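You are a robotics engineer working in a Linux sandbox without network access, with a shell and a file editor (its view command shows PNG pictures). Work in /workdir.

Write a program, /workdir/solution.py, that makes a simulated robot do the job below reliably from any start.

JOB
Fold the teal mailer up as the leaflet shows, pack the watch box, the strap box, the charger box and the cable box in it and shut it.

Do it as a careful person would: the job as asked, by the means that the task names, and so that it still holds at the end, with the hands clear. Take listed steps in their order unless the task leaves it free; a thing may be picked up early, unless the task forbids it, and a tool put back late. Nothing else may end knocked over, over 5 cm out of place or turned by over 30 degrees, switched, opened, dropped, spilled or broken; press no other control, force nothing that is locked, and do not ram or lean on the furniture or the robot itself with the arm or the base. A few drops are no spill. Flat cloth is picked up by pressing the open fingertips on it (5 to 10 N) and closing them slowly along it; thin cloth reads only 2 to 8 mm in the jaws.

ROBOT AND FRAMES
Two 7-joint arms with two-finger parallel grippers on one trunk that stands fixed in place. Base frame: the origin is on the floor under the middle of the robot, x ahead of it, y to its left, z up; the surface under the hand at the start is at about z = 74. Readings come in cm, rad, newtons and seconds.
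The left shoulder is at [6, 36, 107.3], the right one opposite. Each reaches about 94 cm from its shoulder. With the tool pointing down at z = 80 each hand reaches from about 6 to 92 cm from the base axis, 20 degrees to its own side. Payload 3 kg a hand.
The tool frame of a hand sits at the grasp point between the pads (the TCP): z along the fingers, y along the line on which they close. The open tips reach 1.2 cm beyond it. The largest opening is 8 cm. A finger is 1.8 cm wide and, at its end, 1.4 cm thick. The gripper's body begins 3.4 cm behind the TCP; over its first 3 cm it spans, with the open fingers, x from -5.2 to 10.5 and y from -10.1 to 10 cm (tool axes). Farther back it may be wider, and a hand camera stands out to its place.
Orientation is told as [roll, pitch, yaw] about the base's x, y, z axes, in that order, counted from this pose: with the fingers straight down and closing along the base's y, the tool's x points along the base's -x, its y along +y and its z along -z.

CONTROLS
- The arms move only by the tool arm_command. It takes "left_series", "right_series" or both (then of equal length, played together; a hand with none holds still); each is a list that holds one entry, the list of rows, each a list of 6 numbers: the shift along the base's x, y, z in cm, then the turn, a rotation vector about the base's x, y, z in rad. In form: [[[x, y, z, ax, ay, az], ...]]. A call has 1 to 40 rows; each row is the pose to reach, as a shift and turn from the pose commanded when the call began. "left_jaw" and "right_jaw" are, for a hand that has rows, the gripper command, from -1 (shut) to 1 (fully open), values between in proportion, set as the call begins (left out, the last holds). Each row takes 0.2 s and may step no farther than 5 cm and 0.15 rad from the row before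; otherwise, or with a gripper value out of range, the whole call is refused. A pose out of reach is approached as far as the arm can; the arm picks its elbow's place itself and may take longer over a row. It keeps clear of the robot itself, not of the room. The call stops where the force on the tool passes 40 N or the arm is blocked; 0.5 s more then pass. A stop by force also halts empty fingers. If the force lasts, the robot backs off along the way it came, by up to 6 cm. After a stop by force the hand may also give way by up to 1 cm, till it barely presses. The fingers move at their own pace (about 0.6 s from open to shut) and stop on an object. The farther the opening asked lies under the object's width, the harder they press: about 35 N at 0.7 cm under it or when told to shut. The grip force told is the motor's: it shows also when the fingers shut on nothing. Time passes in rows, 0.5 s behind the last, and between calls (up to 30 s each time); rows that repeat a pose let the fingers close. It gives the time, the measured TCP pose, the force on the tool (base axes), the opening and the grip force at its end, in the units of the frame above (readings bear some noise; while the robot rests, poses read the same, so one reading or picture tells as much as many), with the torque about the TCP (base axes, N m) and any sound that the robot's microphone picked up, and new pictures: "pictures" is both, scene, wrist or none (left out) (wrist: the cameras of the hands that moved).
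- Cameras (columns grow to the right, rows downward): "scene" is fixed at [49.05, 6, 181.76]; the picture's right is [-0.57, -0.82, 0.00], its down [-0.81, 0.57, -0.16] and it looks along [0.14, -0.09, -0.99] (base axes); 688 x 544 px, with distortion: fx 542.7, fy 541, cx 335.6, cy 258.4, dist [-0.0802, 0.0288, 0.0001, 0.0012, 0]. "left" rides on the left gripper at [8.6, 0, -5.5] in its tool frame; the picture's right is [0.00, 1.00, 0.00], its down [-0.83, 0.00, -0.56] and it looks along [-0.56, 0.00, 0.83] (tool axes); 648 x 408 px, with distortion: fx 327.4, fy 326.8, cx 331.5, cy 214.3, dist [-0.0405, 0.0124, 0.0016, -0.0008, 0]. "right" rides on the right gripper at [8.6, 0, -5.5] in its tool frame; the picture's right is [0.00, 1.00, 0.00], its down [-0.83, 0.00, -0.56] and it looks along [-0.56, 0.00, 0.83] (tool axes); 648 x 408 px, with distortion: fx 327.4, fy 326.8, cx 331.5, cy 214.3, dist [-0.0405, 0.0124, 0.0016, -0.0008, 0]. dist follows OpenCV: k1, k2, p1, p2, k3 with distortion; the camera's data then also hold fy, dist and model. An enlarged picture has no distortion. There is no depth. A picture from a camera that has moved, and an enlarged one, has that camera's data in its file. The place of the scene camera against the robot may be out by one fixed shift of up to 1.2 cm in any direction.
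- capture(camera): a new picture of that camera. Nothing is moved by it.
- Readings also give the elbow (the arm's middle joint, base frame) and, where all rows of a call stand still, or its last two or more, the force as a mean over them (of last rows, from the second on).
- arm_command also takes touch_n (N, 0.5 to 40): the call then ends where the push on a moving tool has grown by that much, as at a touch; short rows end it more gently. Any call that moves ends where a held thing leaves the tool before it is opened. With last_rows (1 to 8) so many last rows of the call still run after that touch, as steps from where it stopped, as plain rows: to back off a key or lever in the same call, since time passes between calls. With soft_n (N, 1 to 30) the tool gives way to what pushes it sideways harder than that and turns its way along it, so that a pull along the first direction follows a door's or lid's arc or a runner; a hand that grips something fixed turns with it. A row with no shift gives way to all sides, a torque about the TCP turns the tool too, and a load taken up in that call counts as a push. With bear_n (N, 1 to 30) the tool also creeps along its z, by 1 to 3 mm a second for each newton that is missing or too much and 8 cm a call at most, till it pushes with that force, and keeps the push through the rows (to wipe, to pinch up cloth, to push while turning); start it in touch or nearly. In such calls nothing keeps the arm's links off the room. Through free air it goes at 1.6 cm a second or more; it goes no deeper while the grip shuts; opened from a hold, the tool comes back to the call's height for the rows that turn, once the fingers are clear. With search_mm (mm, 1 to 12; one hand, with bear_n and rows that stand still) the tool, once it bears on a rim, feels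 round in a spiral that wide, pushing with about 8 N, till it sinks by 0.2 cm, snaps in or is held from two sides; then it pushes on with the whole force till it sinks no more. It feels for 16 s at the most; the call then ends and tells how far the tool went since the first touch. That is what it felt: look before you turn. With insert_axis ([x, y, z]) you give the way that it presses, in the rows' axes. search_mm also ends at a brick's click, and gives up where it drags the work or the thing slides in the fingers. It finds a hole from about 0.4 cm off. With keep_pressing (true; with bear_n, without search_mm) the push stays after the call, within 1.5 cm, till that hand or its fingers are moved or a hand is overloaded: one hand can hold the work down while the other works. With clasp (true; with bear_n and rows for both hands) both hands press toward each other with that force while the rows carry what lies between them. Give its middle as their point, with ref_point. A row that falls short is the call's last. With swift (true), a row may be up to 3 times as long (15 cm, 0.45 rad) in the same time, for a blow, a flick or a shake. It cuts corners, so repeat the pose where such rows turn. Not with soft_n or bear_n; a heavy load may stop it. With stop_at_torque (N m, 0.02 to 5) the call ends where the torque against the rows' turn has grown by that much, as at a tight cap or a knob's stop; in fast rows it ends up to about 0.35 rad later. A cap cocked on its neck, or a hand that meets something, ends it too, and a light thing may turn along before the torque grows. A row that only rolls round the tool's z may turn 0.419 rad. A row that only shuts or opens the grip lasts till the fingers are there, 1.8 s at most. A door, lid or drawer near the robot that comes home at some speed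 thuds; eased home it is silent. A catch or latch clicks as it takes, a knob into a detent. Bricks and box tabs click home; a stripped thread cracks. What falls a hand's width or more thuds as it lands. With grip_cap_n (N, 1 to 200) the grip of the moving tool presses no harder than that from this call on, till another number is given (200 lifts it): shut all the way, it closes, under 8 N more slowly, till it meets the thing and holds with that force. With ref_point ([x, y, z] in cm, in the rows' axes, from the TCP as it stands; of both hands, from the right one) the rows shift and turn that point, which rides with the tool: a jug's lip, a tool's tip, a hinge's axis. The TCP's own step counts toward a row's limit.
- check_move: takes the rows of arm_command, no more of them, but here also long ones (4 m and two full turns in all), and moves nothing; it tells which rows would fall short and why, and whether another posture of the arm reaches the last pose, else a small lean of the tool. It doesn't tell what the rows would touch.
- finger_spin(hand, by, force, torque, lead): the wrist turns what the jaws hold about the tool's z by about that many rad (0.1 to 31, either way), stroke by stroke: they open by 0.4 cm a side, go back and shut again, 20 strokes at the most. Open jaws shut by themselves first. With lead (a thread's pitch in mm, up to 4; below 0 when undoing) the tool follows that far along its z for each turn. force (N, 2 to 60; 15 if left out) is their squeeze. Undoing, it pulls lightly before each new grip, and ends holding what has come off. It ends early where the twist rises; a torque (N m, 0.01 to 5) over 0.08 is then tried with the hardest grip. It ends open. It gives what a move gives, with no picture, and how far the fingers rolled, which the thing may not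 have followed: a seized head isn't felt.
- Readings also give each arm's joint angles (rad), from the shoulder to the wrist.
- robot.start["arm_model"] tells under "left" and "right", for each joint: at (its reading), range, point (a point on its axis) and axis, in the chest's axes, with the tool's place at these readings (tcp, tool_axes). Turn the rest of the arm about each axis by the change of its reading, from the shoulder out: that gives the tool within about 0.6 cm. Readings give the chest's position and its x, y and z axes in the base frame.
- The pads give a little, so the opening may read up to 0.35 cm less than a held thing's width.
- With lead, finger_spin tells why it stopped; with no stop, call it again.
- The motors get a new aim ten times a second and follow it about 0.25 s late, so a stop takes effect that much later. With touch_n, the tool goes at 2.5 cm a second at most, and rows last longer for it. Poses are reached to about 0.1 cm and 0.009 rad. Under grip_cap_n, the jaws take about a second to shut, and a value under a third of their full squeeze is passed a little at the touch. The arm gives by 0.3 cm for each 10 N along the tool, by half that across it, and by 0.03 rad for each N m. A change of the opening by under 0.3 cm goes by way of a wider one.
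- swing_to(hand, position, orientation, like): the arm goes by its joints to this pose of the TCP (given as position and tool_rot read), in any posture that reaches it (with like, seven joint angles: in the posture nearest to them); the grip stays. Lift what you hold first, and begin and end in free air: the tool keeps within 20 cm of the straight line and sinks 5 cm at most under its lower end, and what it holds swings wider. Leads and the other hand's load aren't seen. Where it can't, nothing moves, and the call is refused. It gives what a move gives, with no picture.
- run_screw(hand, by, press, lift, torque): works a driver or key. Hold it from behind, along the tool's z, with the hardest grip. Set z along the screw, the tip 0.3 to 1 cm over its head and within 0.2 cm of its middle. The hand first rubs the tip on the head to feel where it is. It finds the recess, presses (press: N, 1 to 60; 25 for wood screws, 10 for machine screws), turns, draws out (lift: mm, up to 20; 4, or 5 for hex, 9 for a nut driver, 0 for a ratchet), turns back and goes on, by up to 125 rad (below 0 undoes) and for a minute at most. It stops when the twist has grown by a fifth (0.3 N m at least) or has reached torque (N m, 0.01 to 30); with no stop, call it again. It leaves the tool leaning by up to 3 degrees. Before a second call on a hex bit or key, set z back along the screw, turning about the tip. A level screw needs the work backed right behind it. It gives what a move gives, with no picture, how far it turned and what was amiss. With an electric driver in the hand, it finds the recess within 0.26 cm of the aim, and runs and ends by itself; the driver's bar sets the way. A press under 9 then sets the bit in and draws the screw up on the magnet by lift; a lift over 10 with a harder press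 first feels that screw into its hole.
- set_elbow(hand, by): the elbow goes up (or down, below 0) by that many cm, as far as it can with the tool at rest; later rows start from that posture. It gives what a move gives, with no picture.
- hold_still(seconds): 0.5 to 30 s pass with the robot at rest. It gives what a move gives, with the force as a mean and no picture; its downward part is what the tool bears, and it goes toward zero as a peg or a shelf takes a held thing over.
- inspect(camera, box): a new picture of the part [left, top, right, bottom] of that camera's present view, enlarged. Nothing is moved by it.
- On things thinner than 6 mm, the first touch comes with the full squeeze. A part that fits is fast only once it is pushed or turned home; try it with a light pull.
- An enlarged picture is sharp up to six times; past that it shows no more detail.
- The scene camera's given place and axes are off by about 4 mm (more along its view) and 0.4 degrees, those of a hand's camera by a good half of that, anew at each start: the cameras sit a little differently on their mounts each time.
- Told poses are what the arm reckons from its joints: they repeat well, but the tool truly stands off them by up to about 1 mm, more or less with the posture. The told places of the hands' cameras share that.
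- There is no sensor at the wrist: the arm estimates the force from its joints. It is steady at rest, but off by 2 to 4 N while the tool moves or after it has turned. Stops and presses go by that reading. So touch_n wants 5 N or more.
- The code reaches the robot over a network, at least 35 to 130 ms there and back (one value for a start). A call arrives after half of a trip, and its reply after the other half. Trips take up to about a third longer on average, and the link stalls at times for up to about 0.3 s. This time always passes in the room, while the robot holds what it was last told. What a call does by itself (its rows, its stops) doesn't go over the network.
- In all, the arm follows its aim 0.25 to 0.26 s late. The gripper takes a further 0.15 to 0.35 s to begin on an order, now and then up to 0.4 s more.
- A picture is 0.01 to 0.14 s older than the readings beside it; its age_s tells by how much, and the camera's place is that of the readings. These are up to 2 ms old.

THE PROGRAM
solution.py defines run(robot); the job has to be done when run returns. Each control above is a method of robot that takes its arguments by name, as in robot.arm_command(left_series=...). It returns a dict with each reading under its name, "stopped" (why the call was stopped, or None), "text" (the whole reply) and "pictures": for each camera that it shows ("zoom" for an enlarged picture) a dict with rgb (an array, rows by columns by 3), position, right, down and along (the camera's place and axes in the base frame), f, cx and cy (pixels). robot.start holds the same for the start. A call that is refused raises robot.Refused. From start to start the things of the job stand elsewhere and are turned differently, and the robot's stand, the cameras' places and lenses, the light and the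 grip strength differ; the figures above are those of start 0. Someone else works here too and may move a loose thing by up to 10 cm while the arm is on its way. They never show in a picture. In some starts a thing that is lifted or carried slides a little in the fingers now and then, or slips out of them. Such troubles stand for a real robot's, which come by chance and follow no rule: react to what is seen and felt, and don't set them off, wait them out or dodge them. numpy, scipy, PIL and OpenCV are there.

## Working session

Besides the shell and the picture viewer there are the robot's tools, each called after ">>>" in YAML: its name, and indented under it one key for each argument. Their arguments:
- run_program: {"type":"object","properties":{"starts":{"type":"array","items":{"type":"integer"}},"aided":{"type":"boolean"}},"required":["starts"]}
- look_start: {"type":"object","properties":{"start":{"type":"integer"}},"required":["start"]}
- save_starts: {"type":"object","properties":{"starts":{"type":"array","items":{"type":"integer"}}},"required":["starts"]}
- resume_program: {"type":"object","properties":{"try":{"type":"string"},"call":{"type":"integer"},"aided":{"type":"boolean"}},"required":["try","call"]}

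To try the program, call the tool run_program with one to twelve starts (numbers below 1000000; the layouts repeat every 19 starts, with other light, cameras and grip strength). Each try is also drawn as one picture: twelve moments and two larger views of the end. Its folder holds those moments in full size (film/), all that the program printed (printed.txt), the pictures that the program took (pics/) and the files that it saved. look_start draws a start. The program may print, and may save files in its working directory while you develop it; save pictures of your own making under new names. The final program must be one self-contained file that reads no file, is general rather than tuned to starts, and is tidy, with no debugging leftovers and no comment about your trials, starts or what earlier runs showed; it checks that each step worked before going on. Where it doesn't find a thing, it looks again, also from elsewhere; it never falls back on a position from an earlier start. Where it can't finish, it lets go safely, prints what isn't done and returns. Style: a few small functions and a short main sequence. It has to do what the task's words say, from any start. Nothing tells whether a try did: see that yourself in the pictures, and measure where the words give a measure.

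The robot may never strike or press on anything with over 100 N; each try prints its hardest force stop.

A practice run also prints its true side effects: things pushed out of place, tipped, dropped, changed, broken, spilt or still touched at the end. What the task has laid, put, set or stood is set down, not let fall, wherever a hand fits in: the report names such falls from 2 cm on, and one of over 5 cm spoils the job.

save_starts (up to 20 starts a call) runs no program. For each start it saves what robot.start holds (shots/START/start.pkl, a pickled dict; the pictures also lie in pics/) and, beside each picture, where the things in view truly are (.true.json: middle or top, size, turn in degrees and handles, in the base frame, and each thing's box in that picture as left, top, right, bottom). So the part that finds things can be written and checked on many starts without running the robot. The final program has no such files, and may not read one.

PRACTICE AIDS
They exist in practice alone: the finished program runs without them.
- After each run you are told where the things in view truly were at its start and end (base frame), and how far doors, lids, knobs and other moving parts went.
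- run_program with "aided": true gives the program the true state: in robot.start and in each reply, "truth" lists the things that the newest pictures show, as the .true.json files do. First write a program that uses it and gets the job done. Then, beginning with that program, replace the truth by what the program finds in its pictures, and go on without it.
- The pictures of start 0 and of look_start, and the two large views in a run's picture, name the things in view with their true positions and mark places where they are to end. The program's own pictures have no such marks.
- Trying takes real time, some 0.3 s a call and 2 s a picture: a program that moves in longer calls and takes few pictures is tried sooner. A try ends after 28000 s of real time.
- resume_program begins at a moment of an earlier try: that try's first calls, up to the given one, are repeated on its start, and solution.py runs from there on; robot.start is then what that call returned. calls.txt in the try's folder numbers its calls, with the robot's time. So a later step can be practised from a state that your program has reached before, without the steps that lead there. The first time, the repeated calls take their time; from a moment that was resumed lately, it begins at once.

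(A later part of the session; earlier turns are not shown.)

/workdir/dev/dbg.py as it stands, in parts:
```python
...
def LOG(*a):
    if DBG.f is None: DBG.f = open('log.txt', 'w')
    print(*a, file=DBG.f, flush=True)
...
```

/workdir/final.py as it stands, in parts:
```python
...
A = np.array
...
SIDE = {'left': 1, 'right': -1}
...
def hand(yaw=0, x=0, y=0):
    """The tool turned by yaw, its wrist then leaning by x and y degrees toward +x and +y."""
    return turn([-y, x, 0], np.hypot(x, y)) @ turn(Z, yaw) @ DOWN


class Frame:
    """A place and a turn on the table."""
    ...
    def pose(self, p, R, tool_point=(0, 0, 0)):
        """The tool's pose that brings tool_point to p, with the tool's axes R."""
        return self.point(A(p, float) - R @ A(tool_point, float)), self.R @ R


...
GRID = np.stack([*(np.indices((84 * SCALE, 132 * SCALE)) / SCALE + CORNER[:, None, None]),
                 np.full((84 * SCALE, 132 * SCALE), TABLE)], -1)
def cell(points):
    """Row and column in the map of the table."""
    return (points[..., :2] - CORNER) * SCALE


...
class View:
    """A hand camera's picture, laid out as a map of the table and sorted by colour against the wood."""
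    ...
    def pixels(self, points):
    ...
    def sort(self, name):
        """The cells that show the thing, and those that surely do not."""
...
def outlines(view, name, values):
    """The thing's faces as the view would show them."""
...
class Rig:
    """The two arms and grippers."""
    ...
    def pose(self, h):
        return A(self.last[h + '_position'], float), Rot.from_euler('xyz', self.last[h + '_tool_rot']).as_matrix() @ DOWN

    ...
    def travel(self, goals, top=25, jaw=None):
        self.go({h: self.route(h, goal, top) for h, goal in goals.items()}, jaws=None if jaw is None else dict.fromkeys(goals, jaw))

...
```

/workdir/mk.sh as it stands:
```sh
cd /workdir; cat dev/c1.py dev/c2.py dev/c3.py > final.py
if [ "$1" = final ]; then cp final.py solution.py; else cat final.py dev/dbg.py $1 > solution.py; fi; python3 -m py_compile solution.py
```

>>> run_program:
  starts: [13,9,0]
  aided: true

```text
start 13: the program ran to its end; ended at 193 s after 84 calls; force stops 0; side effects: none; picture: runs/054_start13/film.png
truly, at the start (base frame, cm): teal mailer middle [60.5, -2.0, 74.1], turned -90.0 degrees; watch box middle [64.2, 32.9, 74.9], turned 147.0 degrees; teal mailer inside top [60.9, -2.0, 74.3], turned -90.0 degrees; strap box middle [76.7, 32.1, 74.8], turned 120.0 degrees; charger box middle [56.8, -39.5, 74.9], turned 136.0 degrees; cable box middle [77.9, -34.1, 74.8], turned -60.0 degrees; teal mailer left front ear middle [52.1, 9.5, 74.1], turned to -0.0 degrees (shut 90.0, open 0.0); teal mailer left inner wall middle [60.5, 16.7, 74.1], turned to 0.0 degrees (shut 90.0, open 0.0); teal mailer left wall top middle [60.5, 13.5, 74.1], turned to 0.0 degrees (shut 90.0, open 0.0); teal mailer left outer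 wall middle [60.5, 10.3, 74.1], turned to -0.0 degrees (shut 90.0, open 0.0); teal mailer right inner wall middle [60.5, -20.6, 74.1], turned to 0.0 degrees (shut 90.0, open 0.0); teal mailer right wall top middle [60.5, -17.5, 74.1], turned to 0.0 degrees (shut 90.0, open 0.0); teal mailer right front ear middle [52.1, -13.5, 74.1], turned to -0.0 degrees (shut 90.0, open 0.0); teal mailer right outer wall middle [60.5, -14.2, 74.1], turned to -0.0 degrees (shut 90.0, open 0.0); teal mailer front wall middle [52.0, -2.0, 74.1], turned to 0.0 degrees (shut 90.0, open 0.0); teal mailer left back ear middle [68.9, 9.5, 74.1], turned to 0.0 degrees (shut 90.0, open 0.0)
truly, at the end (base frame, cm): teal mailer middle [41.2, 20.4, 7.9], turned -27.0 degrees; watch box middle [64.2, 32.9, 74.9], turned 147.0 degrees; teal mailer inside top [41.0, 20.0, 7.9], turned -27.0 degrees; strap box middle [76.7, 32.1, 74.8], turned 120.0 degrees; charger box middle [56.8, -39.5, 74.9], turned 136.0 degrees; cable box middle [77.9, -34.1, 74.8], turned -60.0 degrees
truly, parts that move: teal mailer left front ear turns from 90 (shut) to 0 (open) degrees: -0 at the start, -5.6 to 0.1 on the way, -0.9 at the end; teal mailer left inner wall turns from 90 (shut) to 0 (open) degrees: 0 at the start, -1.2 to 0.4 on the way, -1.2 at the end; teal mailer left wall top turns from 90 (shut) to 0 (open) degrees: 0 at the start, -0.3 to 0 on the way, -0.3 at the end; teal mailer left outer wall turns from 90 (shut) to 0 (open) degrees: -0 at the start, -0.2 to 1.5 on the way, -0.1 at the end; teal mailer right inner wall turns from 90 (shut) to 0 (open) degrees: 0 at the start, 0 to 0.1 on the way, 0.1 at the end; teal mailer right wall top turns from 90 (shut) to 0 (open) degrees: 0 at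 the start, -0.1 to 0 on the way, -0.1 at the end; teal mailer right front ear turns from 90 (shut) to 0 (open) degrees: -0 at the start, -5.6 to -0 on the way, -0.9 at the end; teal mailer right outer wall turns from 90 (shut) to 0 (open) degrees: -0 at the start, -0 to 1.6 on the way, 0.1 at the end
fold_back: a place was out of reach
Stopped, as the mailer was not found. Not done: folding the mailer, packing the strap box, packing the cable box, packing the charger box, packing the watch box, shutting the mailer.

start 9: the program ran to its end; ended at 233 s after 101 calls; force stops 0; side effects: post box back is still touched; picture: runs/054_start9/film.png
truly, at the start (base frame, cm): teal mailer middle [74.4, 6.3, 74.1], turned 91.0 degrees; watch box middle [56.8, 37.7, 74.9], turned -68.0 degrees; teal mailer inside top [74.0, 6.3, 74.3], turned 91.0 degrees; strap box middle [75.1, 35.1, 74.8], turned -146.0 degrees; charger box middle [83.9, -20.7, 74.9], turned -105.0 degrees; cable box middle [74.6, -24.4, 74.8], turned -108.0 degrees; teal mailer right lid wing middle [57.2, 16.4, 74.1], turned to 0.0 degrees (shut 90.0, open 0.0); teal mailer right back ear middle [65.8, 17.7, 74.1], turned to 0.0 degrees (shut 90.0, open 0.0); teal mailer right inner wall middle [74.1, 25.0, 74.1], turned to 0.0 degrees (shut 90.0, open 0.0); teal mailer right wall top middle [74.2, 21.8, 74.1], turned to 0.0 degrees (shut 90.0, open 0.0); teal mailer right outer wall middle [74.2, 18.6, 74.1], turned to -0.0 degrees (shut 90.0, open 0.0); teal mailer lid middle [57.5, 6.1, 74.1], turned to -0.0 degrees (shut 90.0, open 0.0); teal mailer tuck flap middle [49.5, 6.0, 74.1], turned to -0.0 degrees (shut 90.0, open 0.0); teal mailer back wall middle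 [65.9, 6.2, 74.1], turned to -0.0 degrees (shut 90.0, open 0.0); teal mailer left inner wall middle [74.7, -12.3, 74.1], turned to 0.0 degrees (shut 90.0, open 0.0); teal mailer right front ear middle [82.7, 17.9, 74.1], turned to -0.0 degrees (shut 90.0, open 0.0)
truly, at the end (base frame, cm): teal mailer middle [52.1, -4.5, 74.2], turned -100.0 degrees; watch box middle [56.8, 37.7, 74.9], turned -68.0 degrees; teal mailer inside top [52.5, -4.6, 74.3], turned -100.0 degrees; strap box middle [74.5, 36.5, 74.8], turned 180.0 degrees; charger box middle [80.8, -29.1, 74.9], turned -91.0 degrees; cable box middle [74.6, -28.0, 74.8], turned -90.0 degrees; teal mailer back wall middle [60.6, -5.9, 74.1], turned to 0.0 degrees (shut 90.0, open 0.0); teal mailer left front ear middle [45.8, 8.2, 74.2], turned to 0.1 degrees (shut 90.0, open 0.0); teal mailer lid middle [68.8, -7.4, 74.1], turned to 0.0 degrees (shut 90.0, open 0.0); teal mailer left back ear middle [62.4, 5.4, 74.2], turned to 0.1 degrees (shut 90.0, open 0.0); teal mailer right back ear middle [58.5, -17.2, 74.2], turned to 0.1 degrees (shut 90.0, open 0.0); teal mailer front wall middle [43.7, -3.1, 74.2], turned to 0.1 degrees (shut 90.0, open 0.0); teal mailer left outer wall middle [54.2, 7.6, 74.2], turned to 0.0 degrees (shut 90.0, open 0.0); teal mailer right outer wall middle [50.1, -16.6, 74.2], turned to 0.0 degrees (shut 90.0, open 0.0); teal mailer left lid wing middle [70.7, 2.8, 74.2], turned to 0.1 degrees (shut 90.0, open 0.0); teal mailer right lid wing middle [67.2, -17.6, 74.2], turned to 0.1 degrees (shut 90.0, open 0.0)
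truly, parts that move: teal mailer right lid wing turns from 90 (shut) to 0 (open) degrees: 0 at the start, 0 to 0.1 on the way, 0.1 at the end; teal mailer right back ear turns from 90 (shut) to 0 (open) degrees: 0 at the start, 0 to 0.1 on the way, 0.1 at the end; teal mailer right inner wall turns from 90 (shut) to 0 (open) degrees: 0 at the start, 0 to 0.1 on the way, 0 at the end; teal mailer right wall top turns from 90 (shut) to 0 (open) degrees: 0 at the start, -0.1 to 0.3 on the way, -0 at the end; teal mailer right outer wall turns from 90 (shut) to 0 (open) degrees: -0 at the start, -0 to -0 on the way, 0 at the end; teal mailer lid turns from 90 (shut) to 0 (open) degrees: -0 at the start, -0 to -0 on the way, 0 at the end; teal mailer tuck flap turns from 90 (shut) to 0 (open) degrees: -0 at the start, -0 to 0.2 on the way, 0.2 at the end; teal mailer back wall turns from 90 (shut) to 0 (open) degrees: -0 at the start, -0 to -0 on the way, 0 at the end
crease_back: a place was out of reach
crease_back: a place was out of reach
Stopped, as a place was out of reach. Not done: folding the mailer, packing the strap box, packing the cable box, packing the charger box, packing the watch box, shutting the mailer.

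start 0: the program ran to its end; ended at 162 s after 84 calls; force stops 0; side effects: post box back is still touched; picture: runs/054_start0/film.png
truly, at the start (base frame, cm): teal mailer middle [60.5, 3.0, 74.1], turned -90.0 degrees; watch box middle [68.0, 39.3, 74.9], turned 104.0 degrees; teal mailer inside top [60.9, 3.0, 74.3], turned -90.0 degrees; strap box middle [69.9, 27.1, 74.8], turned 104.0 degrees; charger box middle [76.2, -34.9, 74.9], turned -120.0 degrees; cable box middle [55.4, -30.4, 74.8], turned 123.0 degrees; teal mailer left inner wall middle [60.5, 21.7, 74.1], turned to 0.0 degrees (shut 90.0, open 0.0); teal mailer left wall top middle [60.5, 18.5, 74.1], turned to 0.0 degrees (shut 90.0, open 0.0); teal mailer left outer wall middle [60.5, 15.3, 74.1], turned to -0.0 degrees (shut 90.0, open 0.0); teal mailer left back ear middle [68.9, 14.5, 74.1], turned to 0.0 degrees (shut 90.0, open 0.0); teal mailer right inner wall middle [60.5, -15.7, 74.1], turned to 0.0 degrees (shut 90.0, open 0.0); teal mailer left front ear middle [52.1, 14.5, 74.1], turned to -0.0 degrees (shut 90.0, open 0.0); teal mailer right wall top middle [60.5, -12.5, 74.1], turned to 0.0 degrees (shut 90.0, open 0.0); teal mailer right front ear middle [52.1, -8.5, 74.1], turned to -0.0 degrees (shut 90.0, open 0.0); teal mailer left lid wing middle [77.5, 13.3, 74.1], turned to 0.0 degrees (shut 90.0, open 0.0); teal mailer right outer wall middle [60.5, -9.3, 74.1], turned to -0.0 degrees (shut 90.0, open 0.0)
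truly, at the end (base frame, cm): teal mailer middle [51.6, -5.9, 74.2], turned -99.0 degrees; watch box middle [68.0, 39.3, 74.9], turned 104.0 degrees; teal mailer inside top [51.9, -6.0, 74.3], turned -99.0 degrees; strap box middle [73.6, 30.6, 74.8], turned 180.0 degrees; charger box middle [76.2, -34.9, 74.9], turned -120.0 degrees; cable box middle [62.9, -32.6, 74.8], turned 90.0 degrees; teal mailer back wall middle [60.0, -7.3, 74.1], turned to 0.0 degrees (shut 90.0, open 0.0); teal mailer left front ear middle [45.1, 6.8, 74.2], turned to 0.0 degrees (shut 90.0, open 0.0); teal mailer lid middle [68.3, -8.7, 74.2], turned to 0.0 degrees (shut 90.0, open 0.0); teal mailer left back ear middle [61.8, 4.0, 74.2], turned to 0.0 degrees (shut 90.0, open 0.0); teal mailer right back ear middle [58.0, -18.6, 74.2], turned to 0.0 degrees (shut 90.0, open 0.0); teal mailer front wall middle [43.1, -4.5, 74.2], turned to 0.0 degrees (shut 90.0, open 0.0); teal mailer left outer wall middle [53.6, 6.2, 74.2], turned to 0.0 degrees (shut 90.0, open 0.0); teal mailer right outer wall middle [49.5, -18.0, 74.2], turned to 0.0 degrees (shut 90.0, open 0.0); teal mailer left lid wing middle [70.1, 1.5, 74.2], turned to 0.0 degrees (shut 90.0, open 0.0); teal mailer right lid wing middle [66.7, -18.9, 74.2], turned to 0.0 degrees (shut 90.0, open 0.0)
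truly, parts that move: teal mailer left inner wall turns from 90 (shut) to 0 (open) degrees: 0 at the start, 0 to 0.2 on the way, 0.1 at the end; teal mailer left wall top turns from 90 (shut) to 0 (open) degrees: 0 at the start, -0.1 to 0 on the way, -0.1 at the end; teal mailer left outer wall turns from 90 (shut) to 0 (open) degrees: -0 at the start, -0 to -0 on the way, 0 at the end; teal mailer left back ear turns from 90 (shut) to 0 (open) degrees: 0 at the start, 0 to 0 on the way, 0 at the end; teal mailer right inner wall turns from 90 (shut) to 0 (open) degrees: 0 at the start, 0 to 0.1 on the way, 0.1 at the end; teal mailer left front ear turns from 90 (shut) to 0 (open) degrees: -0 at the start, -0 to -0 on the way, 0 at the end; teal mailer right wall top turns from 90 (shut) to 0 (open) degrees: 0 at the start, -0.1 to 0 on the way, -0.1 at the end; teal mailer right front ear turns from 90 (shut) to 0 (open) degrees: -0 at the start, -0 to -0 on the way, 0 at the end
crease_back: a place was out of reach
crease_back: a place was out of reach
Stopped, as a place was out of reach. Not done: folding the mailer, packing the strap box, packing the cable box, packing the charger box, packing the watch box, shutting the mailer.
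```

```bash
cd /workdir; cat > lg.sh <<'E'
# usage: lg.sh RUNGLOB [grep pattern] [width]
for d in $(ls -d /workdir/runs/$1*); do echo $d; grep -E "${2:-.}" $d/log.txt | grep -vE '^#[0-9]+ (survey|side_views):[0-9]+ t=[0-9]+ \|\| $' | cut -c1-${3:-200}; done
E
sh lg.sh 054_start13 . 420 | tail -n +22; sh lg.sh 054_start9 '@@|SHORT|STOP|teal=' 420;  sh lg.sh 054_start0 '@@|SHORT|STOP' 420
```

```text
@@ look3 #21 (51.3,-6.0,-9.2) err=(0.13,-0.11,-0.2)  miss=0.07 0.3s
@@ calib (51.3,-5.8,-8.5) err=(0.05,0.06,0.5) [0.21, -0.02, 0.23, 0.34, 0.15, -0.16, -0.05, 0.21, 0.03, -0.01, 0.26, -0.62]
#25 hold_down:654 t=60 R p=[6.72,0.23,4.96] F=[2,0,2] || 
#26 bear_down:648 t=62 R p=[6.71,0.2,2.17] F=[2,1,2] || 
#27 bear_down:649 t=64 R p=[6.62,0.19,1.77] F=[-1,-1,13] || 
#28 crease_back:672 t=69 L p=[-12.88,2.97,2.4] F=[0,-1,0] || 
#29 crease_back:673 t=70 L p=[-11.84,2.95,-1.66] F=[-6,-1,1] || 
#30 crease_back:674 t=73 L p=[-8.77,3.01,9.86] F=[-1,-1,0] || teal=(52.9,-6.1,z3.9,-9,tilt40) b=40 f=6 
#31 crease_back:675 t=75 L p=[-15.27,2.89,4.2] F=[1,0,1] || teal=(51.7,-5.9,z1.4,-9,tilt13) b=13 f=1 Rout=2 
#32 crease_back:676 t=77 R p=[6.59,0.24,3.09] F=[2,1,1] || teal=(51.3,-5.9,z0.4,-9,tilt2) 
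#33 let_go:377 t=78 L p=[-16.38,2.9,9.93] F=[0,0,0] || 
#34 let_go:377 t=80 R p=[8.09,-0.49,8.73] F=[1,0,0] || 
@@ look4 #40 (51.3,-5.8,-8.5) err=(-0.01,0.09,0.5) tilt=1 back=13 miss=0.02 0.9s
#41 hold_down:654 t=96 R p=[-1.03,-0.74,5.0] F=[3,0,2] || 
#42 bear_down:648 t=98 R p=[-0.95,-0.75,2.19] F=[4,-1,3] || 
#43 bear_down:649 t=100 R p=[-0.93,-0.77,1.77] F=[0,-3,17] || teal=(51.3,-5.9,z0.1,-9) 
#44 fold_front:689 t=105 L p=[-12.94,2.97,2.44] F=[1,-1,1] || 
#45 fold_front:690 t=106 L p=[-11.87,3.02,-1.66] F=[-8,1,1] || 
#46 fold_front:691 t=109 L p=[-8.62,2.86,5.31] F=[-2,0,-4] || teal=(51.6,-5.9,z0.1,-10) f=70 
#47 fold_front:692 t=111 L p=[-3.7,2.87,4.11] F=[-3,-1,6] || f=137 LfE=-4 RfE=-4 
#48 fold_front:693 t=117 || LfE=-6 RfE=-6 
#49 fold_front:694 t=120 L p=[-11.15,2.8,10.35] F=[1,-1,0] || f=80 RfE=-1 LfE=-1 
#50 let_go:377 t=122 L p=[-12.69,2.76,16.12] F=[0,-2,0] || 
#51 let_go:377 t=123 R p=[1.9,-1.23,5.81] F=[2,1,0] || teal=(51.6,-6.0,z1.4,-10,tilt13) 
@@ look5 #57 (51.4,-5.9,-9.2) err=(-0.15,0.14,0.8) front=80 tilt=14 back=0 miss=0.00 0.8s
#58 hold_down:654 t=141 L p=[-0.36,17.51,4.66] F=[-1,1,3] w=6.47 || 
#59 bear_down:648 t=143 L p=[-0.11,17.66,1.95] F=[-1,1,4] w=6.47 || teal=(51.4,-6.0,z0.2,-10,tilt1) 
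#60 bear_down:649 t=145 L p=[-0.21,17.63,1.72] F=[-5,0,15] w=6.47 || 
#61 fold_back:708 t=150 R p=[28.86,1.43,8.27] F=[1,0,2] || 
#62 fold_back:709 t=152 R p=[28.01,1.28,4.41] F=[4,1,2] || 
#63 fold_back:710 t=155 R p=[6.74,1.2,21.02] F=[2,0,2] || teal=(51.1,-5.8,z0.2,-11) tuck=4 lid=27 b=70 
#64 fold_back:711 t=156 R p=[5.32,1.16,20.8] F=[2,1,3] SHORT('0.8', '0.052') right hand out of reach, approached as far as the arm can: row 2 (row 2: the arm would meet the other arm; short by 0.8 cm and 0.052 rad)[[21.52, 14.4, 126.3], [16.49, -19.3, 133.4]] || b=75 
@@ PRINT fold_back: a place was out of reach
#65 let_go:377 t=158 L p=[-20.99,9.93,7.08] F=[1,0,3] w=6.47 || teal=(32.7,20.7,z-49.3,-175,tilt85) 
#66 let_go:377 t=160 HEARD:thud, thud || teal=(41.4,20.7,z-66.1,63,tilt156) 
@@ look6 #72 (29.7,-0.1,-0.7) err=(-11.64,-20.61,-63.7) back=-102 tilt=-56 lid=-0 front=-6 miss=0.81 1.2s
@@ look7 #78 (19.1,-0.9,-12.6) err=(-22.22,-21.44,-75.6) back=120 tilt=-10 lid=54 front=-14 miss=1.00 1.1s
#79 side_views:407 t=188 || teal=(41.2,20.4,z-66.1,63,tilt157) 
@@ look8 #84 (19.6,-23.5,65.5) err=(-21.61,-43.92,2.5) back=50 tilt=81 lid=61 front=-185 miss=1.00 1.4s
@@ PRINT Stopped, as the mailer was not found. Not done: folding the mailer, packing the strap box, packing the cable box, packing the charger box, packing the watch box, shutting the mailer.
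@@ END real 300s {'teal': [41.2, 20.4, 7.9, 63.0, 157.0], 'watch': [64.2, 32.9, 74.9, 147.0, 0.0], 'strap': [76.7, 32.1, 74.8, 120.0, 0.0], 'charger': [56.8, -39.5, 74.9, 136.0, 0.0], 'cable': [77.9, -34.1, 74.8, 30.0, 0.0], 'LfE': -1, 'Lin': -1, 'Ltop': 0, 'Lout': 0, 'Rin': 0, 'Rtop': 0, 'RfE': -1, 'Rout': 0, 'f': 80, 'LbE': 0, 'RbE': 0, 'RlidW': 0, 'LlidW': 0, 'b': 75, 'lid': 26, 'tuck': 4}
/workdir/runs/054_start9
start teal=(74.4,6.3,z0.1,-179) watch=(56.8,37.7,z0.9,-68) strap=(75.1,35.1,z0.8,-146) charger=(83.9,-20.7,z0.9,-105) cable=(74.6,-24.4,z0.8,-18) 
@@ look1 #3 (74.2,6.3,-179.1) err=(-0.16,0.00,-0.1)  miss=0.18 1.2s
@@ table edge=43.9 left=46.7
@@ box watch box (56.7,37.5,113.0) err=(-0.09,-0.19,1.0)
@@ box strap box (74.7,34.9,32.1) err=(-0.42,-0.23,-1.9)
@@ box charger box (83.4,-20.5,79.1) err=(-0.50,0.23,4.1)
@@ box cable box (74.6,-24.2,162.5) err=(0.03,0.17,0.5)
@@ box strap box (74.7,34.9,32.1) err=(-0.42,-0.23,-1.9)
@@ box strap box (74.7,34.9,32.1) err=(-0.42,-0.23,-1.9)
@@ box2 strap box (75.4,35.2,33.7) err=(0.26,0.13,-0.3)
@@ look3 #17 (74.2,6.3,-179.2) err=(-0.16,-0.00,-0.2)  miss=0.17 1.3s
@@ box4 charger box (83.7,-20.5,76.2) err=(-0.20,0.21,1.2)
@@ look5 #31 (74.2,6.3,-179.2) err=(-0.18,-0.02,-0.2)  miss=0.16 1.5s
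#34 drag:624 t=74 L p=[4.2,-17.78,1.72] F=[2,0,4] R p=[-1.46,18.33,1.71] F=[-3,2,9] || teal=(68.5,7.4,z0.2,-154) 
@@ look6 #40 (68.2,7.4,-153.2) err=(-0.16,0.05,-0.2)  miss=0.10 0.3s
#43 drag:624 t=99 L p=[-4.71,-13.17,1.73] F=[-1,-1,7] R p=[17.02,12.65,1.72] F=[1,-2,6] || teal=(63.2,10.1,z0.2,-91) 
@@ look7 #49 (63.0,10.0,-91.2) err=(-0.13,-0.08,-0.2)  miss=0.10 1.0s
#52 drag:624 t=125 L p=[-8.92,8.52,1.7] F=[0,0,7] R p=[19.96,-8.91,1.66] F=[-1,0,7] || teal=(57.9,6.1,z0.2,-18) 
@@ look8 #58 (57.7,6.0,-17.5) err=(-0.18,-0.06,0.5)  miss=0.07 0.9s
@@ box9 cable box (74.7,-24.3,162.3) err=(0.09,0.13,0.3)
@@ look10 #72 (57.7,6.0,-17.6) err=(-0.17,-0.07,0.4)  miss=0.07 0.2s
#75 drag:624 t=174 L p=[0.59,16.76,1.73] F=[-1,1,6] R p=[0.31,-19.68,1.71] F=[3,5,8] || teal=(52.2,-4.4,z0.2,-10) 
@@ look11 #81 (51.7,-4.4,-9.6) err=(-0.38,0.07,0.4)  miss=0.27 1.5s
@@ calib (51.9,-4.5,-10.2) err=(-0.19,-0.02,-0.2) [0.14, -0.1, -0.33, -0.02, -0.21, 0.47, -0.26, -0.32, -0.02, -0.39, -0.05, 0.53]
#88 crease_back:672 t=205 L p=[4.3,19.08,15.45] F=[-5,-3,-1] SHORT('2.0', '0.0') left hand out of reach, approached as far as the arm can: row 7 (row 7: the arm would meet the other arm; short by 2.0 cm and 0.0 rad)[[21.7, 25.8, 134.11], [20.3, -6.99, 112.18]] || 
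@@ PRINT crease_back: a place was out of reach
@@ look12 #96 (51.9,-4.5,-10.2) err=(-0.19,-0.01,-0.2) tilt=0 back=-0 miss=0.00 0.7s
#100 crease_back:672 t=232 L p=[-13.3,8.93,7.99] F=[0,1,1] SHORT('3.5', '0.052') left hand out of reach, approached as far as the arm can: row 17 (row 17: the arm would meet the other arm; short by 3.5 cm and 0.052 rad)[[24.69, 35.1, 134.09], [20.0, -6.81, 111.71]] || 
@@ PRINT crease_back: a place was out of reach
#101 let_go:377 t=233 L p=[-13.24,8.91,8.13] F=[0,0,1] SHORT('0.8', '0.0') left hand out of reach, approached as far as the arm can: row 1 (row 1: the arm would meet the other arm; short by 0.8 cm and 0.0 rad)[[24.6, 35.11, 134.1], [20.0, -6.81, 111.71]] || 
@@ PRINT Stopped, as a place was out of reach. Not done: folding the mailer, packing the strap box, packing the cable box, packing the charger box, packing the watch box, shutting the mailer.
@@ END real 335s {'teal': [52.1, -4.5, 74.2, -10.0, 0.0], 'watch': [56.8, 37.7, 74.9, -68.0, 0.0], 'strap': [74.5, 36.5, 74.8, 180.0, 0.0], 'charger': [80.8, -29.1, 74.9, -91.0, 0.0], 'cable': [74.6, -28.0, 74.8, 0.0, 0.0], 'RlidW': 0, 'RbE': 0, 'Rin': 0, 'Rtop': 0, 'Rout': 0, 'lid': 0, 'tuck': 0, 'b': 0, 'Lin': 0, 'RfE': 0, 'f': 0, 'Ltop': 0, 'LfE': 0, 'Lout': 0, 'LbE': 0, 'LlidW': 0}
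/workdir/runs/054_start0
@@ look1 #3 (60.2,3.0,0.0) err=(-0.31,0.04,0.0)  miss=0.00 0.6s
@@ table edge=43.7 left=46.7
@@ box watch box NONE
@@ box watch box (67.5,38.9,103.3) err=(-0.55,-0.44,-0.7)
@@ box strap box (69.7,27.1,103.0) err=(-0.24,-0.02,-1.0)
@@ box charger box (75.8,-34.6,59.3) err=(-0.42,0.27,-0.7)
@@ box cable box (55.3,-30.3,31.4) err=(-0.05,0.13,-1.6)
@@ box strap box (69.7,27.1,103.0) err=(-0.24,-0.02,-1.0)
@@ box strap box (69.7,27.1,103.0) err=(-0.24,-0.02,-1.0)
@@ box2 strap box (69.7,27.0,103.8) err=(-0.18,-0.08,-0.2)
@@ look3 #20 (60.3,3.0,0.2) err=(-0.21,-0.03,0.2)  miss=0.01 0.2s
@@ box watch box NONE
@@ box4 cable box (55.3,-30.4,34.0) err=(-0.10,0.03,1.0)
@@ look5 #37 (60.3,3.0,0.2) err=(-0.23,-0.03,0.2)  miss=0.01 0.3s
@@ box watch box NONE
@@ look6 #49 (52.5,-5.3,-6.9) err=(-0.24,-0.04,0.1)  miss=0.00 0.4s
@@ box watch box NONE
@@ look7 #61 (51.3,-5.9,-9.3) err=(-0.24,-0.05,-0.3)  miss=0.00 0.3s
@@ box watch box NONE
@@ calib (51.4,-5.9,-9.6) err=(-0.13,0.03,-0.6) [0.08, 0.07, -0.04, -0.04, 0.01, 0.27, -0.07, -0.16, 0.42, -0.27, 0.04, 0.16]
#71 crease_back:672 t=134 L p=[-1.62,13.22,8.05] F=[0,2,-1] SHORT('1.2', '0.07') left hand out of reach, approached as far as the arm can: row 13 (row 13: the arm would meet the other arm; short by 1.2 cm and 0.07 rad)[[28.09, 34.8, 131.31], [21.5, -8.71, 116.22]] || 
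@@ PRINT crease_back: a place was out of reach
@@ look8 #79 (51.4,-5.9,-9.6) err=(-0.08,0.05,-0.6) tilt=0 back=-0 miss=0.00 0.6s
#83 crease_back:672 t=161 L p=[-12.97,9.28,8.03] F=[-4,2,-1] SHORT('3.5', '0.052') left hand out of reach, approached as far as the arm can: row 17 (row 17: the arm would meet the other arm; short by 3.5 cm and 0.052 rad)[[27.9, 39.21, 131.3], [20.58, -7.49, 113.81]] || 
@@ PRINT crease_back: a place was out of reach
#84 let_go:377 t=162 L p=[-13.02,9.3,8.34] F=[-3,1,0] SHORT('0.5', '0.0') left hand out of reach, approached as far as the arm can: row 1 (row 1: the arm would meet the other arm; short by 0.5 cm and 0.0 rad)[[27.62, 39.3, 131.59], [20.58, -7.49, 113.81]] || 
@@ PRINT Stopped, as a place was out of reach. Not done: folding the mailer, packing the strap box, packing the cable box, packing the charger box, packing the watch box, shutting the mailer.
@@ END real 224s {'teal': [51.6, -5.9, 74.2, -9.0, 0.0], 'watch': [68.0, 39.3, 74.9, 104.0, 0.0], 'strap': [73.6, 30.6, 74.8, 180.0, 0.0], 'charger': [76.2, -34.9, 74.9, -120.0, 0.0], 'cable': [62.9, -32.6, 74.8, 180.0, 0.0], 'Lin': 0, 'Ltop': 0, 'Lout': 0, 'LbE': 0, 'Rin': 0, 'LfE': 0, 'Rtop': 0, 'RfE': 0, 'LlidW': 0, 'Rout': 0, 'b': 0, 'lid': 0, 'tuck': 0, 'f': 0, 'RbE': 0, 'RlidW': 0}
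```

```bash
cd /workdir
cat > dev/e3.py <<'E'

def resume(robot):
    rig = Rig(robot)
    def st(tag): LOG('@@', tag, f"t={rig.last['time']:.1f}", *[f"{h[0]} e={np.round(rig.last[h+'_elbow']).astype(int).tolist()} q={np.round(rig.last[h+'_joint angles'],1).tolist()}".replace(', ', ',') for h in SIDE])
    eye = {h: (A([43, 24 * s, 120.]), hand()) for h, s in SIDE.items()}
    M = Frame(51, -6, 0)
    side = {h: M.pose([8, 18 * s, 35], hand(-90 * s)) for h, s in SIDE.items()}
    dr = {h: M.pose([0, 18 * s, 8], hand(-83 * s, -8, 14 * s)) for h, s in SIDE.items()}
    st('start')
    rig.travel(eye, top=38); st('eye')
    rig.travel(dr, top=8); st('drag')
    rig.travel(eye, top=38); st('eye')
    rig.travel(side, top=30); st('side')
    rig.travel(eye, top=38); st('eye')
    rig.travel({'right': M.pose([7, -1, 8], hand(0, 20, -10))}, top=12); st('hold')
    rig.last = robot.set_elbow(hand='right', by=30); st('elbow'); LOG(rig.last['text'][:200])
    rig.last = robot.set_elbow(hand='right', by=-6); st('elbow-6'); LOG(rig.last['text'][:200])
    rig.travel(eye, top=38); st('eye')
    rig.travel(dr, top=8); st('drag')
    for h, s in SIDE.items():
        rig.last = robot.swing_to(hand=h, position=[43, 24 * s, 120], orientation=[0, 0, 0], like=[0, 0, 0, 1.7, 0, 1.4, 0]); rig.aim[h] = rig.pose(h); st('swing')
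    rig.travel(dr, top=8); st('drag')
    eye = {h: (A([50, 30 * s, 116.]), hand(0, 10, 0)) for h, s in SIDE.items()}
    rig.travel(eye, top=38); st('eye2')
    rig.travel(side, top=30); st('side')
    rig.travel(eye, top=38); st('eye2')
    rig.travel({'right': M.pose([7, -1, 8], hand(0, 20, -10))}, top=12); st('hold')
E
sh mk.sh dev/e3.py
cat > lk.py <<'E'
import sys,pickle,glob; sys.path.insert(0,'/workdir')
from final import *
def load(run,k):
    d=pickle.load(open(glob.glob(f'/workdir/runs/{run}*/look{int(k):02d}.pkl')[0],'rb'))
    d['V']=[View(h,{**p,'rgb':cv2.imdecode(p['rgb'],1)},t) for h,p,t in d['views']]
    return d
def draw(v,name,values,box=None,zoom=1,masks=True):
    col,row,_=v.pixels(GRID); im=cv2.remap(v.picture['rgb'][:,:,::-1].copy(),col,row,cv2.INTER_LINEAR); im[~v.seen]//=3
    th,rest=v.sort(name)
    im=cv2.resize(im,None,fx=zoom,fy=zoom,interpolation=cv2.INTER_LINEAR)
    if masks:
        for m,c in ((th,(0,255,255)),(v.seen&~th&~rest,(255,0,255))):
            cs,_=cv2.findContours(cv2.resize(np.uint8(m),None,fx=zoom,fy=zoom,interpolation=cv2.INTER_NEAREST),cv2.RETR_LIST,cv2.CHAIN_APPROX_NONE); cv2.drawContours(im,cs,-1,c,1)
    if values:
        for f in outlines(v,name,values): cv2.polylines(im,[np.int32((cell(f)[:,::-1]+.5)*zoom*16-8)],True,(0,0,255),1,cv2.LINE_AA,4)
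    if box:
        a,b=np.int32(cell(A([box[0],box[2]]))*zoom),np.int32(cell(A([box[1],box[3]]))*zoom); im=im[max(a[0],0):b[0],max(a[1],0):b[1]]
    return np.ascontiguousarray(im[::-1,::-1])
def grid(ims,cols):
    ims=ims+[ims[0]*0]*(-len(ims)%cols); cv2.imwrite('/workdir/view/a.png',np.vstack([np.hstack(ims[i:i+cols]) for i in range(0,len(ims),cols)]))
E
cat > /tmp/a.py <<'E'
sys_path=__import__('sys').path.insert(0,'/workdir')
from lk import *
d=load('054_start0',1); e=load('054_start9',11)
grid([draw(v,'watch box',None) for v in d['V']]+[draw(v,'mailer',None) for v in e['V']],2)
E
python3 /tmp/a.py
```

```text
(no output)
```

View /workdir/view/a.png

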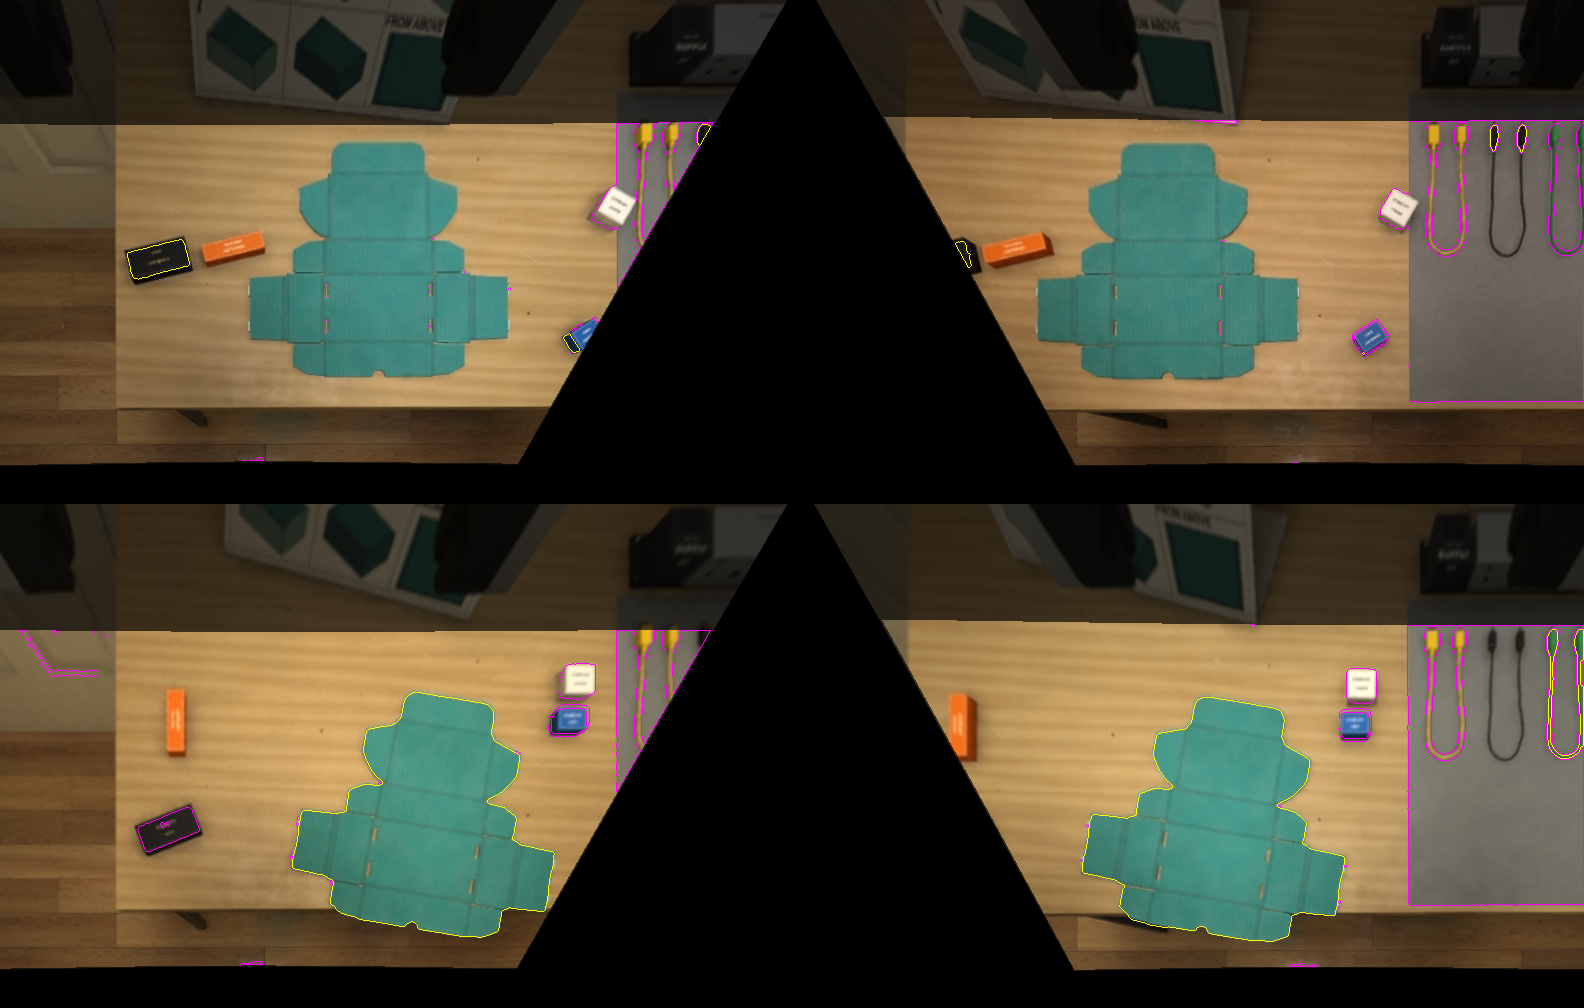

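>>> run_program:
  starts: [0]
  aided: true

```text
start 0: the program ran to its end; ended at 74 s after 17 calls; force stops 0; side effects: none; picture: runs/055_start0/film.png
truly, at the start (base frame, cm): teal mailer middle [60.5, 3.0, 74.1], turned -90.0 degrees; watch box middle [68.0, 39.3, 74.9], turned 104.0 degrees; teal mailer inside top [60.9, 3.0, 74.3], turned -90.0 degrees; strap box middle [69.9, 27.1, 74.8], turned 104.0 degrees; charger box middle [76.2, -34.9, 74.9], turned -120.0 degrees; cable box middle [55.4, -30.4, 74.8], turned 123.0 degrees; teal mailer left inner wall middle [60.5, 21.7, 74.1], turned to 0.0 degrees (shut 90.0, open 0.0); teal mailer left wall top middle [60.5, 18.5, 74.1], turned to 0.0 degrees (shut 90.0, open 0.0); teal mailer left outer wall middle [60.5, 15.3, 74.1], turned to -0.0 degrees (shut 90.0, open 0.0); teal mailer left back ear middle [68.9, 14.5, 74.1], turned to 0.0 degrees (shut 90.0, open 0.0); teal mailer right inner wall middle [60.5, -15.7, 74.1], turned to 0.0 degrees (shut 90.0, open 0.0); teal mailer left front ear middle [52.1, 14.5, 74.1], turned to -0.0 degrees (shut 90.0, open 0.0); teal mailer right wall top middle [60.5, -12.5, 74.1], turned to 0.0 degrees (shut 90.0, open 0.0); teal mailer right front ear middle [52.1, -8.5, 74.1], turned to -0.0 degrees (shut 90.0, open 0.0); teal mailer left lid wing middle [77.5, 13.3, 74.1], turned to 0.0 degrees (shut 90.0, open 0.0); teal mailer right outer wall middle [60.5, -9.3, 74.1], turned to -0.0 degrees (shut 90.0, open 0.0)
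truly, at the end (base frame, cm): teal mailer middle [60.5, 3.0, 74.1], turned -90.0 degrees; watch box middle [68.0, 39.3, 74.9], turned 104.0 degrees; teal mailer inside top [60.9, 3.0, 74.3], turned -90.0 degrees; strap box middle [69.9, 27.1, 74.8], turned 104.0 degrees; charger box middle [76.2, -34.9, 74.9], turned -120.0 degrees; cable box middle [55.4, -30.4, 74.8], turned 123.0 degrees; teal mailer right outer wall middle [60.5, -9.3, 74.1], turned to -0.0 degrees (shut 90.0, open 0.0); teal mailer right wall top middle [60.5, -12.5, 74.1], turned to 0.0 degrees (shut 90.0, open 0.0); teal mailer right front ear middle [52.1, -8.5, 74.1], turned to -0.0 degrees (shut 90.0, open 0.0); teal mailer right inner wall middle [60.5, -15.7, 74.1], turned to 0.0 degrees (shut 90.0, open 0.0); teal mailer right back ear middle [68.9, -8.5, 74.1], turned to 0.0 degrees (shut 90.0, open 0.0); teal mailer front wall middle [52.0, 3.0, 74.1], turned to 0.0 degrees (shut 90.0, open 0.0); teal mailer back wall middle [69.1, 3.0, 74.1], turned to -0.0 degrees (shut 90.0, open 0.0); teal mailer right lid wing middle [77.5, -7.3, 74.1], turned to 0.0 degrees (shut 90.0, open 0.0); teal mailer lid middle [77.4, 3.0, 74.1], turned to -0.0 degrees (shut 90.0, open 0.0); teal mailer left front ear middle [52.1, 14.5, 74.1], turned to -0.0 degrees (shut 90.0, open 0.0)
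truly, parts that move: teal mailer left inner wall turns from 90 (shut) to 0 (open) degrees: 0 at the start, 0 to 0 on the way, 0 at the end; teal mailer left wall top turns from 90 (shut) to 0 (open) degrees: 0 at the start, 0 to 0 on the way, 0 at the end; teal mailer left outer wall turns from 90 (shut) to 0 (open) degrees: -0 at the start, -0 to -0 on the way, -0 at the end; teal mailer left back ear turns from 90 (shut) to 0 (open) degrees: 0 at the start, 0 to 0 on the way, 0 at the end; teal mailer right inner wall turns from 90 (shut) to 0 (open) degrees: 0 at the start, 0 to 0 on the way, 0 at the end; teal mailer left front ear turns from 90 (shut) to 0 (open) degrees: -0 at the start, -0 to -0 on the way, -0 at the end; teal mailer right wall top turns from 90 (shut) to 0 (open) degrees: 0 at the start, 0 to 0 on the way, 0 at the end; teal mailer right front ear turns from 90 (shut) to 0 (open) degrees: -0 at the start, -0 to -0 on the way, -0 at the end
```

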